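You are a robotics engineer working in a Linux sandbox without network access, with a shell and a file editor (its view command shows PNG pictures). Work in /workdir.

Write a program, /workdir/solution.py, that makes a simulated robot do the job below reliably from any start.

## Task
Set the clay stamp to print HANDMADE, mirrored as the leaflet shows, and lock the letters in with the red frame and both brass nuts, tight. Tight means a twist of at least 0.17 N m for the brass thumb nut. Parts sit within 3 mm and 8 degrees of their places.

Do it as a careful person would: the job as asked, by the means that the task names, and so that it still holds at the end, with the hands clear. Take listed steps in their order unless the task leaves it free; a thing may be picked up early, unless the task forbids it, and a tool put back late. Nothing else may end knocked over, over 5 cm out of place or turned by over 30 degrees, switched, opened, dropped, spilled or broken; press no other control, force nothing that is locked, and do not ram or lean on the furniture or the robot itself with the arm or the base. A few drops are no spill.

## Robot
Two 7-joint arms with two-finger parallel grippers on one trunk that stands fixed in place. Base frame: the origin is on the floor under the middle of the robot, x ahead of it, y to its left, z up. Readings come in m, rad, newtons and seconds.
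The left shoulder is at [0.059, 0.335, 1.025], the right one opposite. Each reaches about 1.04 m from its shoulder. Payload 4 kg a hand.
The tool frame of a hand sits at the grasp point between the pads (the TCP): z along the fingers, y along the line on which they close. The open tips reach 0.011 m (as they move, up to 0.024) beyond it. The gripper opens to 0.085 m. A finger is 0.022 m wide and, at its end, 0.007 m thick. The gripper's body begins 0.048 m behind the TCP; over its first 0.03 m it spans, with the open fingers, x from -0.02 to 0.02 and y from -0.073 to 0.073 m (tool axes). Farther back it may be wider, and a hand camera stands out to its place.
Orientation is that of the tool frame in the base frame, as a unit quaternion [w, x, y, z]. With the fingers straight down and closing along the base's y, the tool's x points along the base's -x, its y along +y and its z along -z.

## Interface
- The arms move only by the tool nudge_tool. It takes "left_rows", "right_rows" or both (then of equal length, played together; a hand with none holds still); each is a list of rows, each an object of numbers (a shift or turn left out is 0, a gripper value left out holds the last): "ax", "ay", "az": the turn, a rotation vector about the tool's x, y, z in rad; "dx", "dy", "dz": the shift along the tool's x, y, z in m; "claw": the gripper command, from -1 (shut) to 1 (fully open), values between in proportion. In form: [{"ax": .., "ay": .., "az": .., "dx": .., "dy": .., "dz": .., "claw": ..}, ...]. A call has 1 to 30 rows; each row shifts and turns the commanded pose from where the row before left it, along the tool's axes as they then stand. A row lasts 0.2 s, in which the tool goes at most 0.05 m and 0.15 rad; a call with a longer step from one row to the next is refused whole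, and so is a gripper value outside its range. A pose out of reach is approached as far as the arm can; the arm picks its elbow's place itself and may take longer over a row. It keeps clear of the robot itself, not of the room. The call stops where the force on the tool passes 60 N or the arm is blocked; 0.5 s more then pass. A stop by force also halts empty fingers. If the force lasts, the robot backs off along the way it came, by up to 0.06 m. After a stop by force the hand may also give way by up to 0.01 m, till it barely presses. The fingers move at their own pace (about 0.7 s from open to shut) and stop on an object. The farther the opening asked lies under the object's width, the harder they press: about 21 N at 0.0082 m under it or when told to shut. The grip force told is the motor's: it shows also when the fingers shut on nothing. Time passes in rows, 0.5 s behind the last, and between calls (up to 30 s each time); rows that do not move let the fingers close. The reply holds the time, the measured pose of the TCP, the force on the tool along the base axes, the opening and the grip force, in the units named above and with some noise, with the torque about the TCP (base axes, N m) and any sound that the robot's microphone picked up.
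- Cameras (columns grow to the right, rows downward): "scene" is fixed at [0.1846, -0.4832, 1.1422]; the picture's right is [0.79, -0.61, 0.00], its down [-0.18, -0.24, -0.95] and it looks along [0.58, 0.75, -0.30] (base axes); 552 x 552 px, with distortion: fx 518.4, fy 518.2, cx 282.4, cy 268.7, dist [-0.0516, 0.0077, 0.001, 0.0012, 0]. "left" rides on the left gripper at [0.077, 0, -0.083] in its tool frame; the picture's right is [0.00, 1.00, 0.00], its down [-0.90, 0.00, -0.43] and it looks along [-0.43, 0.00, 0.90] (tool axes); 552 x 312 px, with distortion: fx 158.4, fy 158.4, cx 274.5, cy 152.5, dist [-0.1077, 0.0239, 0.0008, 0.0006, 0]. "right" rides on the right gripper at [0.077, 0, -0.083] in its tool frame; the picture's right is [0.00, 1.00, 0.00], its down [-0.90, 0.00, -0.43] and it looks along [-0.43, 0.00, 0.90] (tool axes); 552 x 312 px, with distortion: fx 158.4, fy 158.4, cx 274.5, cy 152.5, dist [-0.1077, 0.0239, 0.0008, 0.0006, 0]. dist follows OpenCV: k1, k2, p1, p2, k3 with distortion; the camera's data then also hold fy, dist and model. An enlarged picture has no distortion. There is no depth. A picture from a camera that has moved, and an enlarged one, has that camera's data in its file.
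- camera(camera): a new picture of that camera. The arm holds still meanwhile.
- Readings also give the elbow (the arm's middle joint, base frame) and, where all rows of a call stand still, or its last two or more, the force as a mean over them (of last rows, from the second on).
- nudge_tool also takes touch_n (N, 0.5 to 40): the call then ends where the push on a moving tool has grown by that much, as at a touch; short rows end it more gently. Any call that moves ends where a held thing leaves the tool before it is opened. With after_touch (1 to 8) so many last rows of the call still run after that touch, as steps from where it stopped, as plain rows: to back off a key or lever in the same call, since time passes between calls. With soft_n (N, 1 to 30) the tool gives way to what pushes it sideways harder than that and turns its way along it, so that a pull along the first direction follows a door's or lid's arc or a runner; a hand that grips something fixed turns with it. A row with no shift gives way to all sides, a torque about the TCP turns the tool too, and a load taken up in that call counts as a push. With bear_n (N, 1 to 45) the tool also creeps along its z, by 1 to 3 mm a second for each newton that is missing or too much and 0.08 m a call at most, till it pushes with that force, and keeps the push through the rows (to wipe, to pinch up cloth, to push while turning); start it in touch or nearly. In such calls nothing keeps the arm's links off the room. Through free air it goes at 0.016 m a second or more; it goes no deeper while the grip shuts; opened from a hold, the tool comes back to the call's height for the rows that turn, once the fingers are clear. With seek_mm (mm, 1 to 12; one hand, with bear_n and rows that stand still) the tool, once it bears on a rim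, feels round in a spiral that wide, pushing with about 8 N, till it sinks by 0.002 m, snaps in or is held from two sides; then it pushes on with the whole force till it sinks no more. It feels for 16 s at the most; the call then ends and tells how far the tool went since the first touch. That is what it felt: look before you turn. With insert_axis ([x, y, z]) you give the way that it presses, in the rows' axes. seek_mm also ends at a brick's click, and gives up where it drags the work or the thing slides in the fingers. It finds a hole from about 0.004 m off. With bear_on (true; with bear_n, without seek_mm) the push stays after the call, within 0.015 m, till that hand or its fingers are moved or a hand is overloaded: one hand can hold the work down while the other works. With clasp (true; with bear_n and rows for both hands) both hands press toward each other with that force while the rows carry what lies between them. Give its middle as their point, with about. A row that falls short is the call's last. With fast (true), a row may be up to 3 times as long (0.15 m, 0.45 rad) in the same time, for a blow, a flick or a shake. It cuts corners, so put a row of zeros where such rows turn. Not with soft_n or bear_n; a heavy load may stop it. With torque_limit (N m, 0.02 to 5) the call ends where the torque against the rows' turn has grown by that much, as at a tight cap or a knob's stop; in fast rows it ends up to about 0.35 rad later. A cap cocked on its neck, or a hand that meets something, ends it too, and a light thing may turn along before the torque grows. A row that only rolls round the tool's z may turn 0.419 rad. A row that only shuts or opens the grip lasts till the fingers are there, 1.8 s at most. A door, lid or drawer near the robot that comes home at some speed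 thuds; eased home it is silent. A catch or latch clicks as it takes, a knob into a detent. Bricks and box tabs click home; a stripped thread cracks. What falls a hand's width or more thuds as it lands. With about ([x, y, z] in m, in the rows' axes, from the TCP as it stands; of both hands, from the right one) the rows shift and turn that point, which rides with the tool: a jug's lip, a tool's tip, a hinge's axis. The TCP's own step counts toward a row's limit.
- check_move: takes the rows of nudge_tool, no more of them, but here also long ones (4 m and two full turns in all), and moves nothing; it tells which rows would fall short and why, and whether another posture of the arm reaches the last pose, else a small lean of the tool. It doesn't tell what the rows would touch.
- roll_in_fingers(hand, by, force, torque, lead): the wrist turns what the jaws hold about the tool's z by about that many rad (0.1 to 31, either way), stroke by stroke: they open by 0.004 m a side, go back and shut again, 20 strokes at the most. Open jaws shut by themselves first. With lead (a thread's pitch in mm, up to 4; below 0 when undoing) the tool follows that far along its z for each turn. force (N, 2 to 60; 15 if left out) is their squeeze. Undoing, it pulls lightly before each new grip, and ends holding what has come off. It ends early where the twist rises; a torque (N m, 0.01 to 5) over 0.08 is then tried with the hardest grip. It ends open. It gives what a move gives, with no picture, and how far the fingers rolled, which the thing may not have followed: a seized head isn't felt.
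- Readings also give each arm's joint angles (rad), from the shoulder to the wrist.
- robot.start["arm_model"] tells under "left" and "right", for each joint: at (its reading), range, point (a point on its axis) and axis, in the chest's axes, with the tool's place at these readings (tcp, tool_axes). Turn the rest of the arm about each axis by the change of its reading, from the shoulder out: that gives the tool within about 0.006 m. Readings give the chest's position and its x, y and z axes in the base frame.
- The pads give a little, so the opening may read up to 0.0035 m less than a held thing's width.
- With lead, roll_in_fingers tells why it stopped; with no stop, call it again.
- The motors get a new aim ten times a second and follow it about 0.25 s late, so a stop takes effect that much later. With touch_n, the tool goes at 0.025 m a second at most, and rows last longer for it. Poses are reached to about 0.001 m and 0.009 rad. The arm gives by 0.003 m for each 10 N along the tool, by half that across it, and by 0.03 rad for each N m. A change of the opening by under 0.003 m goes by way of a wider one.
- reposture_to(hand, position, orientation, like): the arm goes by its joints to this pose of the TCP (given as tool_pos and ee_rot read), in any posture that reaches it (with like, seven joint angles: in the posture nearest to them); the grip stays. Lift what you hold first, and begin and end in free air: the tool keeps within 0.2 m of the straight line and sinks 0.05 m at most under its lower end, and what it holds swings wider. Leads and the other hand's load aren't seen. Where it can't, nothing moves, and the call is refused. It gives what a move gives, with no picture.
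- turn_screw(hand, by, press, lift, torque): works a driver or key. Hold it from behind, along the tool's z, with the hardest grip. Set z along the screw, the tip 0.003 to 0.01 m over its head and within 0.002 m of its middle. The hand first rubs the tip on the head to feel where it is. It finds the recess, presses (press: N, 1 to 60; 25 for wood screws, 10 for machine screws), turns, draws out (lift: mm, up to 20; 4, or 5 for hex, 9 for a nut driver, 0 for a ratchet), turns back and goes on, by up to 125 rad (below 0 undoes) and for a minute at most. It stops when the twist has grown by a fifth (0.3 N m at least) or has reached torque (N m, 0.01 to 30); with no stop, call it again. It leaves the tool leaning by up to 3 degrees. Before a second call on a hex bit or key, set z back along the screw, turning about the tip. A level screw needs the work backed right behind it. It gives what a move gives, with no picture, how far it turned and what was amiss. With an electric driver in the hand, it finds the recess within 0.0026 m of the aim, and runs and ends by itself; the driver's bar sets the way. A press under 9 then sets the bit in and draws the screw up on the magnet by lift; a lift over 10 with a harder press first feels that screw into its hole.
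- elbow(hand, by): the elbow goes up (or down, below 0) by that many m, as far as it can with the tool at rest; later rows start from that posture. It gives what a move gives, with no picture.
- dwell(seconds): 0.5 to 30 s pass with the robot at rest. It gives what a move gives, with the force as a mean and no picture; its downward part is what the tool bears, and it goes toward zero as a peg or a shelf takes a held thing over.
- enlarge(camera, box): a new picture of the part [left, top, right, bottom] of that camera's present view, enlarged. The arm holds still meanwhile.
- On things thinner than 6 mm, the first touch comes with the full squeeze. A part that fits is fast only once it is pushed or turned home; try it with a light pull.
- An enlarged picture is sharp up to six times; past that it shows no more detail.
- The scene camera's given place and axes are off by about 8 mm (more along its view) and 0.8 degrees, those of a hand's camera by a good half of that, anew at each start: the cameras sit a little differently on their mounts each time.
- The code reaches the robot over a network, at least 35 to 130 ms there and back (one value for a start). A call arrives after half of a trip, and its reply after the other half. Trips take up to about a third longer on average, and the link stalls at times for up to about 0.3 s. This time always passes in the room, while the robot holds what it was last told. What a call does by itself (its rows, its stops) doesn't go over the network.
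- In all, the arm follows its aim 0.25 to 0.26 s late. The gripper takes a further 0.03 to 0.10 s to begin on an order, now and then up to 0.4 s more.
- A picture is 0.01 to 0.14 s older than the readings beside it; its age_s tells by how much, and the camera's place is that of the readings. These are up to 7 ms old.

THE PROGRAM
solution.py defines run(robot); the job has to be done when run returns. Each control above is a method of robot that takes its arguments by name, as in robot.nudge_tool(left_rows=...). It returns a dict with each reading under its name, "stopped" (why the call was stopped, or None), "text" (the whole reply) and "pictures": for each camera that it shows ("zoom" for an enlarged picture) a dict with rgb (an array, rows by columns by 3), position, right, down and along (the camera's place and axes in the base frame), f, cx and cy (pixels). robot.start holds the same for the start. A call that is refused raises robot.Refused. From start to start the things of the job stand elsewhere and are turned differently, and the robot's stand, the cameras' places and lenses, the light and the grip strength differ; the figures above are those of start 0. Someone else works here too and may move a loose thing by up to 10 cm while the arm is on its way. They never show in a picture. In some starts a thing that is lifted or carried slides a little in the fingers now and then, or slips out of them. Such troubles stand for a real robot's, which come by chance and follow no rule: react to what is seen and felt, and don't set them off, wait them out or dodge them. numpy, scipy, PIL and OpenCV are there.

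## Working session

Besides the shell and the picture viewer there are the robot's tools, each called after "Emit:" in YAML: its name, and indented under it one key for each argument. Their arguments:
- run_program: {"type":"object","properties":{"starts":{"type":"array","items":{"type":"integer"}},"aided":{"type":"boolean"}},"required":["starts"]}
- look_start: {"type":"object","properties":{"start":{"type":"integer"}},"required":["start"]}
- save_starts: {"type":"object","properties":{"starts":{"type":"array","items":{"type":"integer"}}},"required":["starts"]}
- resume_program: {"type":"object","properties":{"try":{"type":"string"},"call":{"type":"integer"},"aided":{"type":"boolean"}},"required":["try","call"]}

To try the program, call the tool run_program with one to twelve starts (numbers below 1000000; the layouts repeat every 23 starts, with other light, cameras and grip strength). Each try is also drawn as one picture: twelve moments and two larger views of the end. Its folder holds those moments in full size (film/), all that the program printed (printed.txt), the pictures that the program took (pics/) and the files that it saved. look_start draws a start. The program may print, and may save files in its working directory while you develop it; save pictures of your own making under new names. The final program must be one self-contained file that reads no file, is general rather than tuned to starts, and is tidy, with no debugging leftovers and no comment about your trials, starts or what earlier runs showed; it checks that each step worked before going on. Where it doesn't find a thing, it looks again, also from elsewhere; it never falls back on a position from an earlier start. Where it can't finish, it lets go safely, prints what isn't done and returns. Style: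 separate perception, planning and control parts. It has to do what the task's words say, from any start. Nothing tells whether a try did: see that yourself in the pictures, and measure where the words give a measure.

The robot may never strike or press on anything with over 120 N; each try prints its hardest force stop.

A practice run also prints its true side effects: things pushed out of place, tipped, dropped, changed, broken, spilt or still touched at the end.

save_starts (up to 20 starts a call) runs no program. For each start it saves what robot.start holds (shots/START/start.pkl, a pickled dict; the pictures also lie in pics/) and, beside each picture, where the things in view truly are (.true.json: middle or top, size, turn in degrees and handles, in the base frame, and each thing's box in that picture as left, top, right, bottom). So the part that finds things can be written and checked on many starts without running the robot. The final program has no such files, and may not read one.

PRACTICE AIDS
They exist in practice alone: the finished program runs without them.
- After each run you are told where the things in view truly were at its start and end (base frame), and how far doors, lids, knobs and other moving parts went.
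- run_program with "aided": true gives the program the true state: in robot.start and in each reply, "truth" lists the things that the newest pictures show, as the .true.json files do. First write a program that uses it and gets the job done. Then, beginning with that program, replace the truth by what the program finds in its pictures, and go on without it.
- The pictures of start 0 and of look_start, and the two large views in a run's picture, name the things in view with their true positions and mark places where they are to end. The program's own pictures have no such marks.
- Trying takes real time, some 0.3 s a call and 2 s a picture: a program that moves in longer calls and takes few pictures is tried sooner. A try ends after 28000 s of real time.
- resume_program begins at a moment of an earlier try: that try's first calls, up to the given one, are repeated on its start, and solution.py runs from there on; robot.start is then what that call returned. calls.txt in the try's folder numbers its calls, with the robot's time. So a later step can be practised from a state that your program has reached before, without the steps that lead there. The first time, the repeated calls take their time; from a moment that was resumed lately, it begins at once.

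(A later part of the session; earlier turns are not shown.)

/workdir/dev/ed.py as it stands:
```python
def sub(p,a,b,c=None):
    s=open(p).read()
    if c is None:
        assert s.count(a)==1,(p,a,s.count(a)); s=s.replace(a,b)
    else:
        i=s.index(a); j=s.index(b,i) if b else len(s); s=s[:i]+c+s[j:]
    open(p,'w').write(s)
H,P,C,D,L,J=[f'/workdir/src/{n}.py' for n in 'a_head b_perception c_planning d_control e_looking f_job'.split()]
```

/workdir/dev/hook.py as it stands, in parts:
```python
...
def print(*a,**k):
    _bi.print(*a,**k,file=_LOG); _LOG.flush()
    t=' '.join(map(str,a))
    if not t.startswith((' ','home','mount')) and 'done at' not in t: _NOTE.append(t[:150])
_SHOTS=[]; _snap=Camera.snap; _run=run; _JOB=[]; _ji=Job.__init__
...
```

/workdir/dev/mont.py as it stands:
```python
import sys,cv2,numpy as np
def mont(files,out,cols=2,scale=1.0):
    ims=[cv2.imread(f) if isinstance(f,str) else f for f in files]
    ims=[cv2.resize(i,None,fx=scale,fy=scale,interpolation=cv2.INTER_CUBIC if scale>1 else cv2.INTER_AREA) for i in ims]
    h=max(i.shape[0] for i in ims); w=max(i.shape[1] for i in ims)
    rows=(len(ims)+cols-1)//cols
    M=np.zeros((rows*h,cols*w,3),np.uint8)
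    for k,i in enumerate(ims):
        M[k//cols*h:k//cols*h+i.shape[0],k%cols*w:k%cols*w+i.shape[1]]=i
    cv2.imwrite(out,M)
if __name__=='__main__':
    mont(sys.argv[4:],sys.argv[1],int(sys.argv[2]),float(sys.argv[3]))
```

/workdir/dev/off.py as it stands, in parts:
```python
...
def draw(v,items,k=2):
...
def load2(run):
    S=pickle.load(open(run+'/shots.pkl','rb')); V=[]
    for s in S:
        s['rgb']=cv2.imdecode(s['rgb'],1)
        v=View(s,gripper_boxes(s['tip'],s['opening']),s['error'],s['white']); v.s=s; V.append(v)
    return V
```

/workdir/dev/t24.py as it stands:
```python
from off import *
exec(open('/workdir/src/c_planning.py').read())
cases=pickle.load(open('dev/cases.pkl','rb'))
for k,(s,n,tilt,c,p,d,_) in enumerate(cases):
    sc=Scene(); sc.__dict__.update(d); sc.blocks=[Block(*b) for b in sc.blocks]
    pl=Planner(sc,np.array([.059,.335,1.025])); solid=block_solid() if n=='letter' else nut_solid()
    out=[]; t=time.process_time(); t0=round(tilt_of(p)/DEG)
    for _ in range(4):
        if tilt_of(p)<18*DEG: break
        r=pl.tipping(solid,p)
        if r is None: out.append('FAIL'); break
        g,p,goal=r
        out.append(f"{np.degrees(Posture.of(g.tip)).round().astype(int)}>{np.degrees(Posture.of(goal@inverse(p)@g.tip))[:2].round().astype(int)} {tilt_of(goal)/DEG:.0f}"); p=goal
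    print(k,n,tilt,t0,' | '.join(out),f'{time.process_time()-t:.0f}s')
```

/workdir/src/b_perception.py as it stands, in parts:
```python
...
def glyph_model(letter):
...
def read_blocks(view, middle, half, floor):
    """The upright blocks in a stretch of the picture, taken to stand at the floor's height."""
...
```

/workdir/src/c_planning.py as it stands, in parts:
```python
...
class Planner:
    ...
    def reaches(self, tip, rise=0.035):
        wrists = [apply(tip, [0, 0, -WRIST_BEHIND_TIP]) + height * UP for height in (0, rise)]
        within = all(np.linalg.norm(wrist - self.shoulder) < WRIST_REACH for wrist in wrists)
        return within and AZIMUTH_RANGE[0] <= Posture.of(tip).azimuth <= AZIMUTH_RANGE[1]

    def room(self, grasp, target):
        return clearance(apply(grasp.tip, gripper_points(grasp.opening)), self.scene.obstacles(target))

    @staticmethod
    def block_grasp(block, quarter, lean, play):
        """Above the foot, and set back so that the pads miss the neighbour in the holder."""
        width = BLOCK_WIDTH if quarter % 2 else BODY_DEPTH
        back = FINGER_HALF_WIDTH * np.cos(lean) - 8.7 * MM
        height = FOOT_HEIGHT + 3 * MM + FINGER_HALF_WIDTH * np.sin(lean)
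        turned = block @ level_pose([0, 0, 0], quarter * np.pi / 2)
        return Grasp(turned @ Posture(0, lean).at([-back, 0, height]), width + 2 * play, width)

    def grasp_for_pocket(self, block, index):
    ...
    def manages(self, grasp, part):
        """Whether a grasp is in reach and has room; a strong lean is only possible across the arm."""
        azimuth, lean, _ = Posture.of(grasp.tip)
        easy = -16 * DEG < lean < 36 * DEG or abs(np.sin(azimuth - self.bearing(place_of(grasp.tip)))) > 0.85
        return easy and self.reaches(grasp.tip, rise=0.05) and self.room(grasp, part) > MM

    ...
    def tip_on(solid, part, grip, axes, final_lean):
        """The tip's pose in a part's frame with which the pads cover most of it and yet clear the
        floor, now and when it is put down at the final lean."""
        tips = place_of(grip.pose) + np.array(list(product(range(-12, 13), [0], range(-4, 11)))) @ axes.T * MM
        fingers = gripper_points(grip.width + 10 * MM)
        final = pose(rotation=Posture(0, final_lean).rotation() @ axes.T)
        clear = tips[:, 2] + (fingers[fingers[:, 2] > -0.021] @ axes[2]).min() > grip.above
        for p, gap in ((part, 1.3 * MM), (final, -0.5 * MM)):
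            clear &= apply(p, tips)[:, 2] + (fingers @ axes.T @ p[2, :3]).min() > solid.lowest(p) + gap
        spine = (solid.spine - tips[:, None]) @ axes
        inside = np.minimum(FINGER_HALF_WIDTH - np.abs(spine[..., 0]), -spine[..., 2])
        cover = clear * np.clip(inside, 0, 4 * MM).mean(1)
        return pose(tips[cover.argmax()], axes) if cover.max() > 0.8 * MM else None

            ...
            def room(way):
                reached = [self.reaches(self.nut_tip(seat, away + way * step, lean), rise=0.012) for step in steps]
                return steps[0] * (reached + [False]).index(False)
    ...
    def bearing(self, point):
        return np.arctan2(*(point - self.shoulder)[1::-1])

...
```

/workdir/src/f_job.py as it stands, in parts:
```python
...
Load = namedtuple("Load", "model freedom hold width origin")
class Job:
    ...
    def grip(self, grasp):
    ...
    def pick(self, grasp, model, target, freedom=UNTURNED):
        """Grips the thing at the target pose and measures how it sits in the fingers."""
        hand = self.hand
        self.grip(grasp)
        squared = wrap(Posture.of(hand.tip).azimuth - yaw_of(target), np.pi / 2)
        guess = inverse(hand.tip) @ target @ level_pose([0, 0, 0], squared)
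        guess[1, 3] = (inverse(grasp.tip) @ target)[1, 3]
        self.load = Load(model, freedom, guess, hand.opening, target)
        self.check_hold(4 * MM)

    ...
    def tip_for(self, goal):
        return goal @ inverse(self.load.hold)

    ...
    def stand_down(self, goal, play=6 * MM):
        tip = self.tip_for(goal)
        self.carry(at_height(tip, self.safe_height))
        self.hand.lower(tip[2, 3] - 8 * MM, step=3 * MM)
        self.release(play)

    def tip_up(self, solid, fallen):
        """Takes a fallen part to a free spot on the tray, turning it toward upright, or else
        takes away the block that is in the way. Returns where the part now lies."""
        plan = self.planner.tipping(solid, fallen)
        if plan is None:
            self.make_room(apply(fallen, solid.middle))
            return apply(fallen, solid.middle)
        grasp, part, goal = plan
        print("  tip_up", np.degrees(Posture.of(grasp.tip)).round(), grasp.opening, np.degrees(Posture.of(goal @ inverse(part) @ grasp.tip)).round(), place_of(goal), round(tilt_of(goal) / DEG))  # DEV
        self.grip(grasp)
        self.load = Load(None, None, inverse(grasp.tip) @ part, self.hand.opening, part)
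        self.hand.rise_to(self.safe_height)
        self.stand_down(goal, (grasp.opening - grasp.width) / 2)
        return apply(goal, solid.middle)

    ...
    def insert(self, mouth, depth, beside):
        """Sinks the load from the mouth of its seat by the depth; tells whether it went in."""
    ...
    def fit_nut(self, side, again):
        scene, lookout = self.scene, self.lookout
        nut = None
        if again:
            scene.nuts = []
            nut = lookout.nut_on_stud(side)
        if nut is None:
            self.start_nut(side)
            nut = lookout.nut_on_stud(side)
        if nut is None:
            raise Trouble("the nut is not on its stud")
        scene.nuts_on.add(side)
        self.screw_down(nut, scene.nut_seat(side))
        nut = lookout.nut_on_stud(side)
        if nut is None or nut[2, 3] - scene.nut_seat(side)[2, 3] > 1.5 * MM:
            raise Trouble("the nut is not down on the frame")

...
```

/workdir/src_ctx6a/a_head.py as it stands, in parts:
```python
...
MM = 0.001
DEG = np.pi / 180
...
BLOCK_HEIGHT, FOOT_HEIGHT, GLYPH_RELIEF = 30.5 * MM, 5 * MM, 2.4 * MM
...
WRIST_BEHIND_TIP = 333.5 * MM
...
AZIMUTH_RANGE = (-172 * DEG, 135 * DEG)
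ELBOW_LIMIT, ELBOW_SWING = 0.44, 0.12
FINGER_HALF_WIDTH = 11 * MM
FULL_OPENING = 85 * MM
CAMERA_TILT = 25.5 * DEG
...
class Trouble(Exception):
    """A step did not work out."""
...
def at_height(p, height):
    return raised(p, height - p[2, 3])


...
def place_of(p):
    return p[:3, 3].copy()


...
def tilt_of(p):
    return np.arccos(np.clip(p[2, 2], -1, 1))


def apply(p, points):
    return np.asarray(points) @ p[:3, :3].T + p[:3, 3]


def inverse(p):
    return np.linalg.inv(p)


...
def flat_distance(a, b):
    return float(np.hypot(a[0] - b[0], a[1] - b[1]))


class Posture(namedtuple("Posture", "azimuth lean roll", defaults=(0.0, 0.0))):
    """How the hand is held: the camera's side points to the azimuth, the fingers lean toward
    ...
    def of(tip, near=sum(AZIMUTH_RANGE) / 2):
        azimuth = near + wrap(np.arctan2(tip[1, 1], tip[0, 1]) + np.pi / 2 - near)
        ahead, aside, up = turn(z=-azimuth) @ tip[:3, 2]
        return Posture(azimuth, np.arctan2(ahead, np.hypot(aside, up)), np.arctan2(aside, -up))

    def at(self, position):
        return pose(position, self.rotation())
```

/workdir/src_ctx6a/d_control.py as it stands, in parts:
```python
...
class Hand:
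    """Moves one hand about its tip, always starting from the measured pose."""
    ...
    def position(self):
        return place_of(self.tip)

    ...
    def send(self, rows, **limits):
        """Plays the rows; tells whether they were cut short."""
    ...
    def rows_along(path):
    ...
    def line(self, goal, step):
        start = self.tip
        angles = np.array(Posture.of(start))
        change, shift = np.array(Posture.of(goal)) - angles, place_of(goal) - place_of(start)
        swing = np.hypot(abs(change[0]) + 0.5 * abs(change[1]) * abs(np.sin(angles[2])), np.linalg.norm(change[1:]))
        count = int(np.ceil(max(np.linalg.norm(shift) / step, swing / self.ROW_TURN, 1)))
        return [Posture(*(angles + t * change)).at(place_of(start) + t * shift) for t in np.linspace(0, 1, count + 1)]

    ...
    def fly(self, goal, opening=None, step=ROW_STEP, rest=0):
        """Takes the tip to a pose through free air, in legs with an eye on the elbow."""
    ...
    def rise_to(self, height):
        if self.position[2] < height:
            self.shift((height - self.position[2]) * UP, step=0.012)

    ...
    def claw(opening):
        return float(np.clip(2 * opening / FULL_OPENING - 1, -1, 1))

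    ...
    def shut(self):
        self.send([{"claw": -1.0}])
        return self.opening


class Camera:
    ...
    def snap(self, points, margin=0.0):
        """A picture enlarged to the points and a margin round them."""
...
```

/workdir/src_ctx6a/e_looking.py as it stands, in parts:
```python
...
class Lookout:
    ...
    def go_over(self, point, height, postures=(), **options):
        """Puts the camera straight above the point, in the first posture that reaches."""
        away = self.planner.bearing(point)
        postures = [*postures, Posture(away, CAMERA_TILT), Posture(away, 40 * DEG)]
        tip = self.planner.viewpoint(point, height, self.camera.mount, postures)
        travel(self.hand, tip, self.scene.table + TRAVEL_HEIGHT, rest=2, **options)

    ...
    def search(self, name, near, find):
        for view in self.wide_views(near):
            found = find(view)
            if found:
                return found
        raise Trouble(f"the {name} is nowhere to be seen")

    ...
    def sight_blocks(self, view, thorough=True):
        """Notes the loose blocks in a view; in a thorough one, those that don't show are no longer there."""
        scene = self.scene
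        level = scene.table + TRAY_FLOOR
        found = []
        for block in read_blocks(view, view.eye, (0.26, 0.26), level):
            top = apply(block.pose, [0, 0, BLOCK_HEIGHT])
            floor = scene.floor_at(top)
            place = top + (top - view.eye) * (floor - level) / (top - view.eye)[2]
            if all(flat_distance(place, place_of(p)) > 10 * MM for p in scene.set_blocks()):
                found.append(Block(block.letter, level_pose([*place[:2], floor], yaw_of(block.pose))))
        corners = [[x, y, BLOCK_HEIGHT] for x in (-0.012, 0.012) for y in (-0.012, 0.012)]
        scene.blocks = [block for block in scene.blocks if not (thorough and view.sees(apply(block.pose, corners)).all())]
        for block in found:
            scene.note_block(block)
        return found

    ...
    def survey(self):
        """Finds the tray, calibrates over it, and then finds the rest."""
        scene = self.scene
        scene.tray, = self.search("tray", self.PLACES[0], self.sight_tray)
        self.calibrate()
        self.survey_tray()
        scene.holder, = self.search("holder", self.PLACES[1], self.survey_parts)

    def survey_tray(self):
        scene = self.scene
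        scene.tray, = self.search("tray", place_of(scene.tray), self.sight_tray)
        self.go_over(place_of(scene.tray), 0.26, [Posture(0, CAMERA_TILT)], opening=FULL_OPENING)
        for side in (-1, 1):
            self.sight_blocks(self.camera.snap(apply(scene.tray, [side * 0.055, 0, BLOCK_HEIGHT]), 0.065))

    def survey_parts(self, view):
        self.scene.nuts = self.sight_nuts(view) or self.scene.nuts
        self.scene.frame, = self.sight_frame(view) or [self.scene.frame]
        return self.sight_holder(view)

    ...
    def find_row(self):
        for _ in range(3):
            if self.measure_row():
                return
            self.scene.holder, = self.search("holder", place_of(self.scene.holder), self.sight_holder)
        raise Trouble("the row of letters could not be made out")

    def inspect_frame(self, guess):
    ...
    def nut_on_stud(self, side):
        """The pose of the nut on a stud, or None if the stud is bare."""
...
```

```bash
cd /workdir && for s in 2 6 7 8; do echo "== $s"; grep -v '^   \[\|slide\|^home' runs/029_start$s/log.txt | cut -c1-150 | grep -v '^  File\|^    ' | head -42; done
```

```text
== 2
   tuck [0.3005 0.0937 1.2773] [0.3329 0.1858 1.3097] 24.4 None
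   tuck [ 0.1365 -0.0176  1.2497] [0.263  0.1635 1.3538] 33.6 None
   tuck [0.3579 0.4431 1.299 ] [0.3572 0.4039 1.3153] 41.9 None
mount [-0.2  0.1 -1.2 -2.7 -5.6 -7.3] table 0.7397 NAEMKHDA
survey: done at 71 s
  nut [0.8124 0.2216 0.7394] 4 0.89 211
nut 0: done at 91 s
   tuck [0.3732 0.5349 1.2157] [0.3902 0.4589 1.2536] 97.6 None
 drop [0.6616494  0.23306585 0.82045347]
   tuck [0.424  0.4915 1.1609] [0.4344 0.466  1.1666] 102.5 None
   tuck [0.1798 0.1676 1.3953] [0.1921 0.27   1.4179] 111.0 None
  nut [0.6342 0.0522 0.7641] 81 0.3 59
  nut [0.6355 0.1097 0.7673] 83 0.23 44
  nut [0.6603 0.2195 0.7569] 91 0.83 185
  TRUTH brass thumb nu [0.666, 0.22, 0.758] 90 | fit [0.668 0.22  0.757] 91
  tip_up [ 4.  5. -0.] 0.035 [79.  6. -0.] [0.584377   0.22889421 0.75658151] 90
  nut [0.6063 0.2387 0.7509] 100 0.25 52
  nut [0.6056 0.2471 0.7568] 178 0.88 207
  TRUTH brass thumb nu [0.605, 0.247, 0.751] 180 | fit [0.606 0.247 0.749] 178
  tip_up [-5. 15.  0.] 0.030000000000000002 [-99.  13.  -0.] [0.58588596 0.24825841 0.75638151] 180
nut 1: the fingers met something on the way down
  nut [0.6055 0.2472 0.7568] 178 0.9 213
  TRUTH brass thumb nu [0.605, 0.247, 0.751] 180 | fit [0.606 0.247 0.749] 178
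  tip_up [-155.    5.    0.] 0.030000000000000002 [-99.   7.  -0.] [0.58588596 0.24825841 0.75638151] 180
nut 1: the fingers met something on the way down
  nut [0.6055 0.2471 0.7562] 175 0.91 224
  TRUTH brass thumb nu [0.605, 0.247, 0.751] 180 | fit [0.606 0.247 0.748] 175
  tip_up [-69.  55.   0.] 0.035 [-99. -34.   0.] [0.58458543 0.24036483 0.75658151] 90
   tuck [0.3154 0.4952 1.3166] [0.3173 0.3922 1.3522] 238.8 None
   tuck [0.3634 0.4782 1.2761] [0.364  0.4801 1.2743] 247.4 None
   tuck [0.2655 0.0063 1.1927] [0.2855 0.0459 1.2424] 258.8 None
   tuck [0.3274 0.0986 1.2529] [0.3433 0.1787 1.2979] 262.2 None
  nut [0.5728 0.2372 0.7568] 90 0.72 168
  TRUTH brass thumb nu [0.574, 0.243, 0.758] 90 | fit [0.575 0.245 0.757] 90
  tip_up [ 74. -35.  -0.] 0.035 [-101.   55.    0.] [0.57521946 0.23679689 0.74438151] 0
   tuck [0.2391 0.0878 1.3209] [0.253  0.1383 1.3448] 275.2 None
   tuck [0.3133 0.0575 1.2173] [0.3132 0.0586 1.2184] 277.6 None
nut 1: the arm fell short of a pose
  nut [0.6346 0.0528 0.766 ] 81 0.28 56
  nut [0.5795 0.0527 0.7655] 75 0.23 45
  nut [ 0.7416 -0.1139  0.7392] 1 0.84 199
nut 1: done at 344 s
== 6
   tuck [0.2538 0.0568 1.2805] [0.2968 0.1377 1.3139] 24.1 None
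   tuck [ 0.1343 -0.0059  1.2646] [0.2633 0.1582 1.3517] 32.0 None
mount [-2.6  1.3 -9.9 -5.2  2.8  1.9] table 0.7398 NTAMEKHDA
survey: done at 69 s
  nut [0.7352 0.303  0.7392] 2 0.92 217
nut 0: done at 95 s
   tuck [0.3456 0.4508 1.3108] [0.3465 0.4259 1.3189] 99.2 None
   tuck [0.3625 0.5148 1.2487] [0.3777 0.4646 1.2671] 102.2 None
 drop [0.64195944 0.1962885  0.82075747]
   tuck [0.4247 0.4712 1.1743] [0.4363 0.4409 1.1792] 106.8 None
   tuck [0.1853 0.1644 1.3946] [0.1987 0.269  1.418 ] 115.3 None
  nut [0.648  0.2272 0.7605] 165 0.8 198
  TRUTH brass thumb nu [0.649, 0.229, 0.755] 162 | fit [0.649 0.229 0.753] 165
  tip_up [-91.   5.   0.] 0.030000000000000002 [57. 20.  0.] [0.57814285 0.00070046 0.75652902] 180
  nut [ 0.5816 -0.006   0.7445] 1 0.76 186
nut 1: done at 177 s
Traceback (most recent call last):
<run_path>.Trouble: a move was cut short (stopped in row 4 (left hand): the arm was blocked (upper arm on something outside); the commanded pose is no

== 7
   tuck [0.2952 0.082  1.2747] [0.3361 0.187  1.3085] 23.0 None
   tuck [ 0.1089 -0.0334  1.234 ] [0.232  0.126  1.3509] 32.4 None
mount [-0.4 -3.4  2.2 -4.   5.2 -5.7] table 0.7397 NTAMEKHAD
survey: done at 68 s
  nut [0.6256 0.3097 0.739 ] 4 0.92 217
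nut 0: done at 95 s
 drop [ 0.66932941 -0.07797484  0.82174518]
  nut [ 0.6684 -0.0733  0.7437] 33 0.9 227
  TRUTH brass thumb nu [0.665, -0.074, 0.749] 33 | fit [ 0.664 -0.074  0.75 ] 33
  tip_up [-13.  25.   0.] 0.035 [56. -7. -0.] [ 0.57613446 -0.0099677   0.74439681] 0
  nut [0.5575 0.0061 0.7501] 79 0.27 51
  nut [ 0.6872 -0.0756  0.7392] 6 0.85 210
nut 1: done at 160 s
 drop [0.62709275 0.00344349 0.82097219]
  nut [0.5742 0.0274 0.7595] 169 0.83 203
  TRUTH brass thumb nu [0.573, 0.027, 0.754] 165 | fit [0.573 0.027 0.752] 169
  tip_up [80. 45.  0.] 0.035 [-87. -35.  -0.] [0.57073442 0.12041471 0.75821465] 98
   tuck [0.1999 0.0783 1.333 ] [0.2422 0.141  1.3556] 180.8 None
nut 2: the fingers met something on the way down
  nut [0.5755 0.0269 0.7592] 170 0.84 207
  TRUTH brass thumb nu [0.574, 0.027, 0.754] 165 | fit [0.574 0.027 0.751] 170
  tip_up [77. 45.  0.] 0.035 [-87. -35.   0.] [0.5707351  0.1204016  0.75809527] 98
   tuck [ 0.1439 -0.0433  1.2039] [0.2337 0.0515 1.2893] 221.7 None
nut 2: the fingers met something on the way down
  nut [0.5761 0.0269 0.7601] 169 0.84 206
  TRUTH brass thumb nu [0.575, 0.027, 0.754] 165 | fit [0.575 0.027 0.752] 169
  tip_up [75. 55.  0.] 0.035 [-87. -32.  -0.] [0.57073888 0.1203295  0.75659681] 90
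   tuck [ 0.1116 -0.0697  1.1569] [0.242  0.0492 1.2801] 264.6 None
nut 2: the fingers met something on the way down
  nut [0.5762 0.0268 0.7596] 170 0.85 209
  TRUTH brass thumb nu [0.575, 0.026, 0.754] 165 | fit [0.575 0.027 0.752] 170
  tip_up [77. 45.  0.] 0.035 [-95. -35.  -0.] [0.56636539 0.02847645 0.75803823] 97
   tuck [ 0.1434 -0.0371  1.21  ] [0.2439 0.0608 1.2929] 304.7 None
nut 2: the fingers met something on the way down
  nut [0.576  0.0269 0.7601] 171 0.85 208
  TRUTH brass thumb nu [0.575, 0.027, 0.754] 166 | fit [0.575 0.027 0.752] 171
  tip_up [73. 55.  0.] 0.035 [-87. -33.   0.] [0.57073888 0.1203295  0.75659681] 90
   tuck [ 0.1034 -0.0663  1.161 ] [0.2445 0.0545 1.2857] 345.0 None
nut 2: the fingers met something on the way down
 drop [0.73423947 0.09845657 0.82144819]
   tuck [0.2696 0.0758 1.2857] [0.2667 0.0796 1.2889] 377.9 None
   tuck [0.2702 0.0678 1.2727] [0.2741 0.0844 1.2941] 380.7 None
== 8
   tuck [0.298  0.0946 1.2796] [0.3343 0.1967 1.3142] 24.8 None
   tuck [ 0.1278 -0.031   1.2285] [0.2331 0.1202 1.3471] 34.1 None
   tuck [0.3551 0.4815 1.2845] [0.3507 0.3891 1.3223] 43.2 None
mount [ 3.8 -6.5  0.4  2.2  3.1 -2. ] table 0.7398 TNDAEMHKAD
survey: done at 73 s
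  nut [0.673  0.304  0.7388] 2 0.95 225
nut 0: done at 93 s
   tuck [0.3609 0.474  1.2837] [0.3542 0.3738 1.3226] 100.4 None
 drop [ 0.59129286 -0.05295471  0.82184573]
  nut [ 0.5279 -0.1163  0.739 ] 3 0.89 210
nut 1: done at 129 s
 drop [0.66194154 0.22879751 0.82148485]
  nut [0.667  0.2275 0.7604] 162 0.81 199
  TRUTH brass thumb nu [0.669, 0.228, 0.755] 159 | fit [0.669 0.228 0.753] 162
  tip_up [ -1. -15.   0.] 0.035 [-89. -32.   0.] [0.57950423 0.10275284 0.75645205] 180
nut 2: the arm fell short of a pose
  nut [0.6673 0.2276 0.7598] 162 0.95 233
  TRUTH brass thumb nu [0.669, 0.228, 0.755] 159 | fit [0.67  0.228 0.752] 162
  tip_up [-38.  15.  13.] 0.035 [-89.   3.   0.] [0.57950423 0.10275284 0.75645205] 180
  nut [0.5776 0.1026 0.7564] 180 0.81 191
  TRUTH brass thumb nu [0.578, 0.102, 0.751] 180 | fit [0.578 0.103 0.748] 180
  tip_up [ 84. -25.  -0.] 0.035 [-85.  55.   0.] [0.57746063 0.15657858 0.75855382] 100
   tuck [0.3345 0.4722 1.3072] [0.3271 0.3931 1.3397] 260.8 None
  nut [0.5774 0.1585 0.7568] 91 0.73 165
  TRUTH brass thumb nu [0.578, 0.152, 0.757] 90 | fit [0.578 0.151 0.757] 91
  tip_up [94. 55. -0.] 0.035 [ 44. -35.   0.] [0.6217169  0.11552523 0.74453217] 1
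   tuck [0.1308 0.0048 1.2818] [0.2023 0.0737 1.3281] 285.1 None
  nut [0.6367 0.1194 0.7454] 9 0.97 238
nut 2: the fingers met something on the way down
  nut [0.6367 0.12   0.7453] 9 0.92 227
   tuck [0.2205 0.0285 1.271 ] [0.2819 0.118  1.3152] 363.5 None
nut 2: done at 370 s
   tuck [0.2392 0.0957 1.3234] [0.2732 0.1712 1.3488] 380.2 None
   tuck [0.34   0.4482 1.3149] [0.3315 0.3825 1.3412] 384.2 None
Traceback (most recent call last):
<run_path>.Trouble: a move was cut short (stopped in row 5 (left hand): the arm was blocked (upper arm on something outside); the commanded pose is no
```

```bash
cd /workdir && cat > dev/t27.py <<'EOF'
from off import *
ims=[]
for s in (2,6,7):
    V=load2(f'runs/029_start{s}')
    for v in [v for v in V if v.s['tag']=='survey_tray'][:2]:
        B=read_blocks(v,v.eye,(.26,.26),.7445)
        ims.append(draw(v,[(glyph_model(b.letter),b.pose) for b in B],1))
mont(ims,'pics/m1.png',2,1.2)
EOF
python3 dev/t27.py
```

```text
(no output)
```

View /workdir/pics/m1.png

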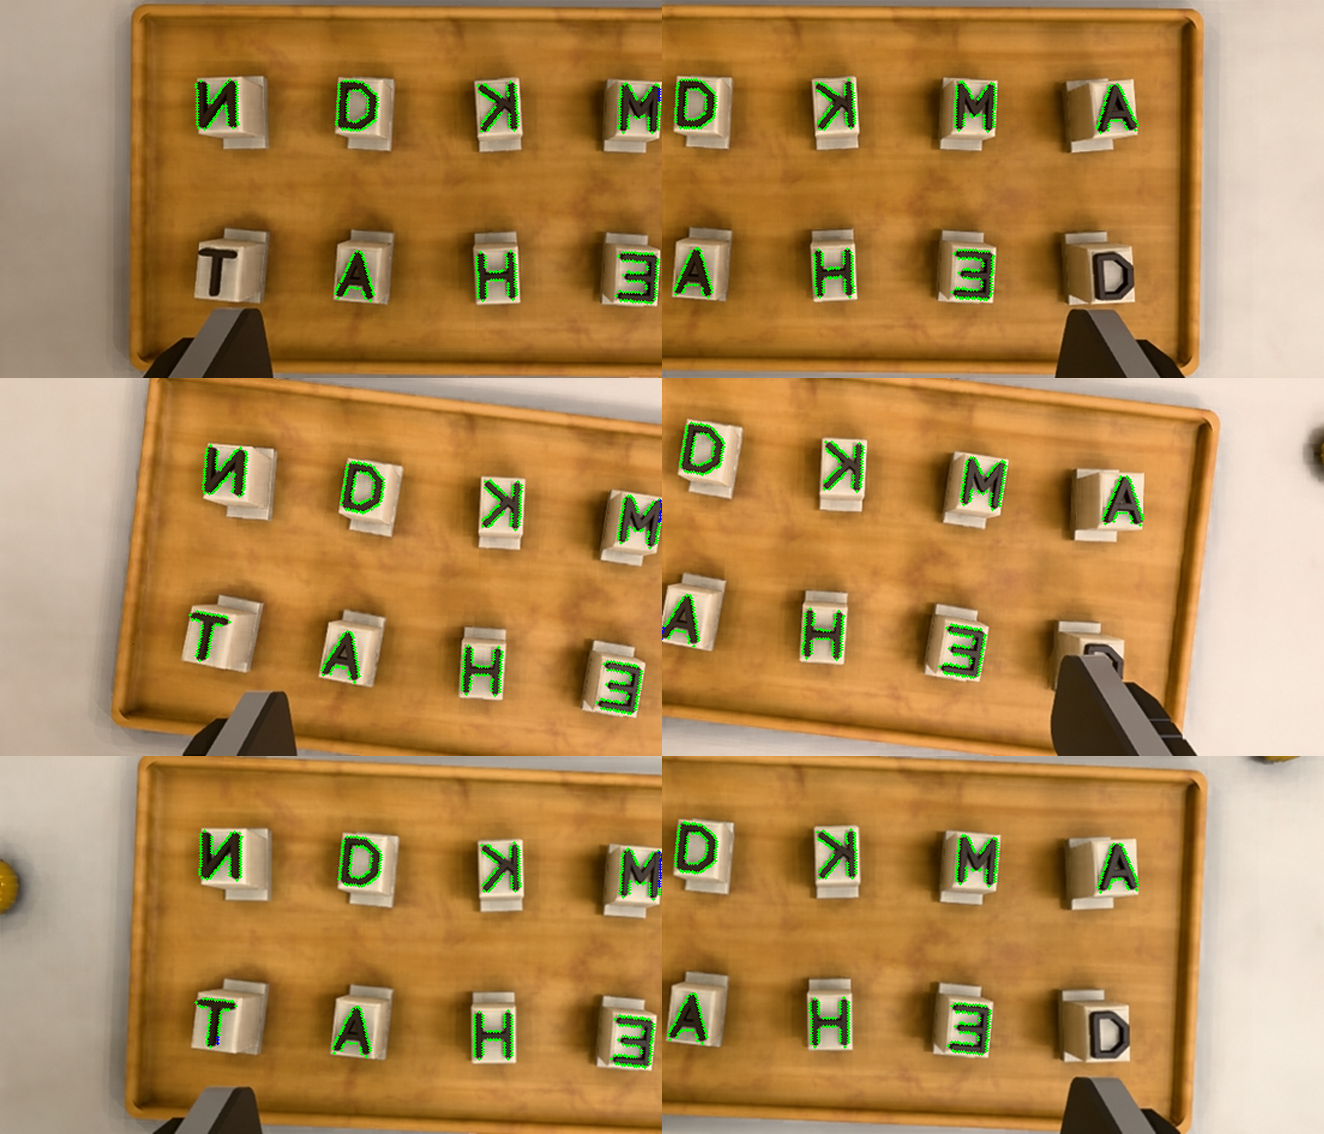

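```bash
cd /workdir && for s in 4 11; do echo "== $s"; grep -v '^   \[\|slide\|^home\|tuck' runs/029_start$s/log.txt | cut -c1-110 | grep -v '^  File\|^    ' | awk '!seen[substr($0,1,24)]++ || /^nut|^block/' | head -48; done; cat dev/kin.py
```

```text
== 4
mount [ 1.3  0.8 -6.1 -7.3  3.1  0.3] table 0.74 NDAEMHKAD
survey: done at 72 s
  nut [0.7333 0.298  0.7395] 3 0.9 213
nut 0: done at 97 s
 drop [0.6328272  0.05291604 0.82119644]
  nut [0.5824 0.0705 0.7571] 178 0.86 204
  TRUTH brass thumb nu [0.583, 0.07, 0.751] 180 | fit [0.582 0.07  0.749] 178
  tip_up [61. 55. -0.] 0.030000000000000002 [-99. -34.  -0.] [0.57856169 0.24685585 0.75688857] 90
nut 1: the arm fell short of a pose
  nut [0.5822 0.0712 0.7575] 178 0.87 205
  tip_up [63. 55. -0.] 0.030000000000000002 [-99. -33.  -0.] [0.57856169 0.24685585 0.75688857] 90
  nut [0.5929 0.2432 0.7787] 107 0.21 40
  nut [ 0.7202 -0.1094  0.7396] 1 0.88 208
nut 1: done at 254 s
 drop [ 0.65708207 -0.02815373  0.82087538]
  nut [ 0.6538 -0.0268  0.7399] 2 0.89 211
nut 2: done at 288 s
 drop [ 0.6298049  -0.02227953  0.8210097 ]
  nut [ 0.5945 -0.0738  0.7519] 174 0.76 186
  tip_up [-124.  -35.    0.] 0.030000000000000002 [81. 50.  0.] [0.57856169 0.24685585 0.75688857] 90
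  nut [0.5854 0.2571 0.7724] 74 0.16 28
  nut [0.5893 0.2123 0.7441] 0 0.83 195
nut 3: the fingers met something on the way down
nut 3: the robot refused a move (it found no way there; nothing moved)
  nut [0.5891 0.212  0.7442] 2 0.85 201
nut 3: the fingers met something on the way down
  nut [0.589  0.2123 0.7443] 2 0.86 203
nut 3: the fingers met something on the way down
  nut [0.5894 0.2124 0.7438] 0 0.9 213
nut 3: the fingers met something on the way down
 drop [0.70770455 0.13114588 0.82010492]
  fallen [0.55334512 0.31114074 0.75498857] [0.58878158 0.30885367 0.75381259] 90 0.45 84
  fallen [0.72948111 0.29956505 0.75498857] [0.70662662 0.28446505 0.75398857] 90 0.0 0
  fallen [0.70093912 0.13465078 0.75498857] [0.67701196 0.13711081 0.75407789] 99 0.6 197
  TRUTH letter d block [0.702, 0.138, 0.756] 41 | fit [0.696 0.137 0.751] 99
  fallen [0.71521304 0.24965967 0.75498857] [0.72937541 0.21354091 0.75144243] 109 0.43 130
  fallen [0.6977499  0.13500258 0.75498857] [0.67677187 0.13710452 0.75398226] 97 0.58 190
  fallen [0.5713831  0.23302827 0.75498857] [0.57167981 0.23268114 0.77541532] 179 0.83 247
  fallen [0.70036895 0.13482978 0.75498857] [0.6770573  0.13718218 0.75355509] 98 0.6 197
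  fallen [0.57007103 0.23053464 0.75498857] [0.57084662 0.23080334 0.77607473] 180 0.92 277
  tip_up [101.   5.  -0.] 0.03 [-99.   5.  -0.] [0.56923384 0.25509382 0.77518857] 180
block: the fingers did not close on the part
  fallen [0.74356373 0.17527118 0.75498857] [0.71024302 0.16291578 0.7637275 ] 100 0.47 130
  fallen [0.57274918 0.23892889 0.75498857] [0.56986163 0.23048409 0.77531105] 179 0.92 275
  tip_up [-79.   5.   0.] 0.03 [-99.   5.  -0.] [0.56920481 0.25492069 0.77518857] 180
block: the fingers met something on the way down
  fallen [0.74494869 0.17813496 0.75498857] [0.73772422 0.20068572 0.74887403] 33 0.42 138
  fallen [0.57585236 0.24007486 0.75498857] [0.57146784 0.23095745 0.7752173 ] 179 0.88 302
== 11
mount [-0.5 -4.4 -3.5 -2.3  2.6  2.7] table 0.74 NTAMEKHAD
survey: done at 74 s
  nut [0.734  0.3069 0.7398] 1 0.96 227
nut 0: done at 101 s
 drop [0.58705201 0.11712405 0.82091486]
  nut [0.5784 0.1203 0.7871] 131 0.49 128
  nut [ 0.7379 -0.108   0.7393] 6 0.85 208
nut 1: done at 140 s
 drop [0.66005062 0.19221159 0.82032228]
  nut [0.6727 0.1656 0.758 ] 133 0.88 211
  TRUTH brass thumb nu [0.672, 0.161, 0.753] 131 | fit [0.672 0.16  0.753] 133
  tip_up [-113.  -15.   18.] 0.035 [85. 30.  0.] [0.57499373 0.03371079 0.75686651] 90
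  nut [0.5749 0.0319 0.7573] 88 0.98 221
  tip_up [-96.  55.   0.] 0.035 [-130.  -33.   -0.] [ 0.56494115 -0.08436214  0.74466651] 0
  nut [ 0.5591 -0.0825  0.7901] 146 0.53 132
  nut [ 0.5707 -0.0838  0.7529] 111 0.14 30
  nut [0.5827 0.0956 0.752 ] 111 0.12 29
  nut [0.5943 0.149  0.7506] 87 0.38 90
  nut [0.5534 0.1141 0.7535] 85 0.3 68
nut 2: the nut is nowhere to be seen
  nut [0.5775 0.0957 0.7688] 76 0.16 38
  nut [0.5877 0.1607 0.7584] 116 0.13 28
  nut [ 0.5591 -0.082   0.7897] 142 0.51 125
  nut [0.5528 0.1031 0.7537] 82 0.35 82
  nut [0.5533 0.109  0.7533] 85 0.3 66
nut 2: the nut is nowhere to be seen
  nut [0.5921 0.114  0.7662] 148 0.24 60
  nut [0.594  0.1495 0.7493] 89 0.38 90
  nut [ 0.5596 -0.089   0.7548] 90 0.19 43
  nut [ 0.5619 -0.0836  0.7534] 112 0.33 76
  nut [0.5538 0.1182 0.7535] 86 0.31 67
nut 2: the nut is nowhere to be seen
  nut [0.5903 0.0904 0.7618] 84 0.12 27
  nut [0.5953 0.1491 0.75  ] 88 0.41 97
  nut [ 0.5591 -0.0813  0.7882] 134 0.47 118
  nut [0.5538 0.1162 0.7527] 87 0.3 67
nut 2: the nut is nowhere to be seen
  nut [0.5754 0.0963 0.77  ] 76 0.15 36
  nut [0.5952 0.1493 0.7488] 89 0.41 96
  nut [ 0.5624 -0.0852  0.775 ] 3 0.74 175
nut 2: done at 621 s
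 drop [ 0.54576589 -0.13727985  0.82060393]
  nut [0.5762 0.0969 0.7544] 48 0.08 20
  nut [ 0.5207 -0.1804  0.7511] 173 0.82 201
  tip_up [28. 55. -0.] 0.035 [-95. -31.   0.] [0.57499373 0.03371079 0.75686651] 90
  nut [0.5736 0.0338 0.7577] 90 0.86 189
  tip_up [ 86. -35.  -0.] 0.035 [50. 55. -0.] [ 0.5649203  -0.08438729  0.74469795] 0
  nut [ 0.575  -0.0838  0.749 ] 57 0.24 55
from off import *
M=pickle.load(open('/workdir/shots/4/start.pkl','rb'))['arm_model']['left']
def fk(q):
    T=np.eye(4); pts=[]
    for p,a,q0,qq in zip(M['point'],M['axis'],M['at'],q):
        p=np.array(p); a=np.array(a)/np.linalg.norm(a); R=turn(*(a*(qq-q0)))
        pts.append(apply(T,p)+[0,0,1.0247])
        T=T@pose(p-R@p,R)
    t=T@pose(M['tcp'],np.array(M['tool_axes']).T); t[2,3]+=1.0247
    return t@pose([0,0,.024]),np.array(pts)
def ik(tip,q0,up=1.0):
    def f(q):
        t,p=fk(q)
        return np.r_[(place_of(t)-place_of(tip))*100,rotation_vector(t[:3,:3]@tip[:3,:3].T)*30,up*q[2]*.3]
    r=least_squares(f,q0); return r.x,np.abs(r.fun[:6]).max()
if __name__=='__main__':
    for P,az,le in [((.40,.28,1.05),-90,0),((.40,.28,1.05),0,0),((.36,.28,1.08),-60,0),((.45,.25,1.0),-60,0),((.58,0,.76),-185,0),((.58,.25,.76),-185,0),((.58,0,.76),100,25),((.63,.25,.76),100,25),((.63,.25,.76),130,25),((.75,0,.76),-90,25),((.7,.32,.76),-90,25),((.6,.1,.76),0,60),((.6,.1,.76),-90,60),((.6,.1,.76),90,60),((.6,.1,.76),0,-30),((.6,.1,.76),-90,-30),((.6,.1,.76),90,-30)]:
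        q=np.array([0,.5,0,1.4,0,1.2,0.])
        for t in np.linspace(0,1,8): q,e=ik(Posture(az*t*DEG,le*t*DEG).at(P),q)
        print(P,az,le,q,round(e,3),fk(q)[1][3])
```

```bash
cd /workdir && python3 - <<'EOF'
import sys; sys.path.insert(0,'dev')
from ed import *
sub(L,'    def survey_tray(self):','    def survey_parts(self, view):','''    def look_along(self, part):
        """Notes the blocks on and about each half of the tray or the holder, with the fingers out of the way."""
        for side in (-1, 1):
            self.go_over(apply(part, [side * 0.07, 0, 0]) - [0.035, 0, 0], 0.25, [Posture(0, CAMERA_TILT)], opening=FULL_OPENING)
            self.sight_blocks(self.camera.snap(apply(part, [side * 0.07, 0, BLOCK_HEIGHT]), 0.07))

    def survey_tray(self):
        self.scene.tray, = self.search("tray", place_of(self.scene.tray), self.sight_tray)
        self.look_along(self.scene.tray)

''')
sub(L,'''        scene = self.scene
        scene.holder, = self.search("holder", place_of(scene.holder), self.sight_holder)
        self.go_over(place_of(scene.holder), 0.26''','''        self.survey_tray()

    def inspect_block''','''        self.scene.holder, = self.search("holder", place_of(self.scene.holder), self.sight_holder)
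        self.look_along(self.scene.holder)
''')
sub(C,'fingers[:, 2] > -0.021','fingers[:, 2] > -0.028')
sub(C,'''        """Whether a grasp is in reach and has room; a strong lean is only possible across the arm."""''','    @staticmethod\n    def tip_on','''        """Whether a grasp is in reach and has room. A strong lean is only possible across the arm,
        and the wrist must not swing so far to the left that the elbow meets the wall."""
        azimuth, lean, _ = Posture.of(grasp.tip)
        easy = -6 * DEG < lean < 36 * DEG or abs(np.sin(azimuth - self.bearing(place_of(grasp.tip)))) > 0.85
        inside = apply(grasp.tip, [0, 0, -WRIST_BEHIND_TIP])[1] < WRIST_LIMIT
        return easy and inside and self.reaches(grasp.tip, rise=0.05) and self.room(grasp, part) > MM

''')
sub(H,'ELBOW_LIMIT, ELBOW_SWING = 0.44, 0.12','ELBOW_LIMIT, ELBOW_SWING, WRIST_LIMIT = 0.44, 0.12, 0.38')
sub(J,'''        self.grip(grasp)
        self.load = Load(None''','        return apply(goal, solid.middle)','''        self.hover(grasp.tip)
        self.grip(grasp)
        self.load = Load(None, None, inverse(grasp.tip) @ part, self.hand.opening, part)
        self.hover(self.tip_for(goal))
        self.stand_down(goal, (grasp.opening - grasp.width) / 2)
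        self.hover(self.hand.tip)
''')
sub(J,'''    def tip_up(self, solid, fallen):''','''    def hover(self, tip):
        """Goes over a pose with the fingers nearly upright all the way, as the wrist cannot swing round at a strong lean."""
        self.hand.rise_to(self.safe_height)
        for p in (self.hand.tip, tip):
            upright = Posture(Posture.of(p).azimuth, 10 * DEG).at(place_of(p))
            self.hand.fly(at_height(upright, self.safe_height), step=self.CARRY_STEP)

    def tip_up(self, solid, fallen):''')
sub(J,'''            scene.nuts = []
            nut = lookout.nut_on_stud(side)''','''            scene.nuts = []
            lookout.survey_tray()
            nut = lookout.nut_on_stud(side)''')
EOF
python3 dev/t24.py | cut -c1-150 | grep 'brass\|FAIL'; sed -n '/def survey_blocks/,/def inspect_block/p' src/e_looking.py
cat > dev/inj.py <<'EOF'

_tu=Job.tip_up
def _tu2(self,solid,fallen):
    t=_SHOTS[-1]['truth']
    if t:
        t=t if isinstance(t,list) else t.get('things')
        c=apply(fallen,solid.middle)
        t=min(t,key=lambda t:flat_distance(t['centre'],c))
        print('  TRUTH',t['name'][:14],t['centre'],t['tilt'],'| fit',c.round(3),round(tilt_of(fallen)/DEG))
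    return _tu(self,solid,fallen)
Job.tip_up=_tu2
_pick=Job.pick; _move=Hand.move; _INJ={'left':None,'rng':None,'n':{}}
DROPS={'block':1,'frame':1,'nut':3}; CHANCE={'block':.15,'frame':.4,'nut':.8}
def _pick2(self,grasp,model,*a):
    _pick(self,grasp,model,*a)
    if _INJ['rng'] is None: _INJ['rng']=np.random.default_rng(int(abs(self.scene.tray[0,3]*1e6)))
    rng=_INJ['rng']; kind={1:'block',2:'nut',4:'frame'}[len(model)]; _INJ['left']=None
    if _INJ['n'].get(kind,0)<DROPS[kind] and rng.random()<CHANCE[kind]: _INJ['left']=rng.integers(1,4); _INJ['kind']=kind
def _move2(self,goal,opening=None,step=Hand.ROW_STEP,rest=0,**limits):
    job=_JOB[0]
    if job.load is None: _INJ['left']=None
    if _INJ['left'] is not None and not limits and self.position[2]>job.safe_height-.01:
        _INJ['left']-=1
        if _INJ['left']==0:
            _INJ['left']=None; _INJ['n'][_INJ['kind']]=_INJ['n'].get(_INJ['kind'],0)+1
            rows=self.rows_along(self.line(goal,step)); k=_INJ['rng'].integers(0,len(rows))
            rows[k]['claw']=self.claw(self.opening+.005)
            self.send(rows[:k+2]); self.shut()
            print('  DROP',_INJ['kind'],self.position.round(3))
            raise Trouble('(test drop)')
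    return _move(self,goal,opening,step,rest,**limits)
Job.pick=_pick2; Hand.move=_move2
EOF
python3 dev/build.py dev/inj.py
```

```text
0 letter 91 99 FAIL 1s
1 letter 56 166 FAIL 0s
2 brass 180 176 [28 55  0]>[ 35 -35] 90 | [35 55  0]>[-119  -35] 0 0s
4 letter 91 98 FAIL 0s
6 letter 101 102 FAIL 0s
8 letter 101 102 FAIL 0s
9 brass 180 177 [-162    5    0]>[73  8] 180 | [73 55  0]>[ 73 -35] 90 | [73 55  0]>[-106  -35] 0 0s
12 brass 25 27 [90 -5  0]>[71 22] 0 0s
13 brass 90 87 [-93  25   0]>[-123   22] 90 | [57 55  0]>[-123  -35] 0 0s
18 letter 91 102 FAIL 0s
19 brass 26 25 [-55  25   0]>[-109    0] 0 0s
20 brass 180 175 [-96  55   0]>[-98 -35] 94 | [ 82 -35   0]>[56 55] 4 0s
22 brass 144 150 [28 15 17]>[ 38 -35] 104 | [38 55  0]>[-117  -35] 14 2s
27 brass 140 145 [-92  35   0]>[-117  -22] 90 | [-117   55    0]>[ 63 -35] 0 0s
    def survey_blocks(self):
        """Looks over the holder, the tray and the table between them for loose blocks."""
        self.scene.holder, = self.search("holder", place_of(self.scene.holder), self.sight_holder)
        self.look_along(self.scene.holder)
        self.survey_tray()

    def inspect_block(self, block, postures=()):
```

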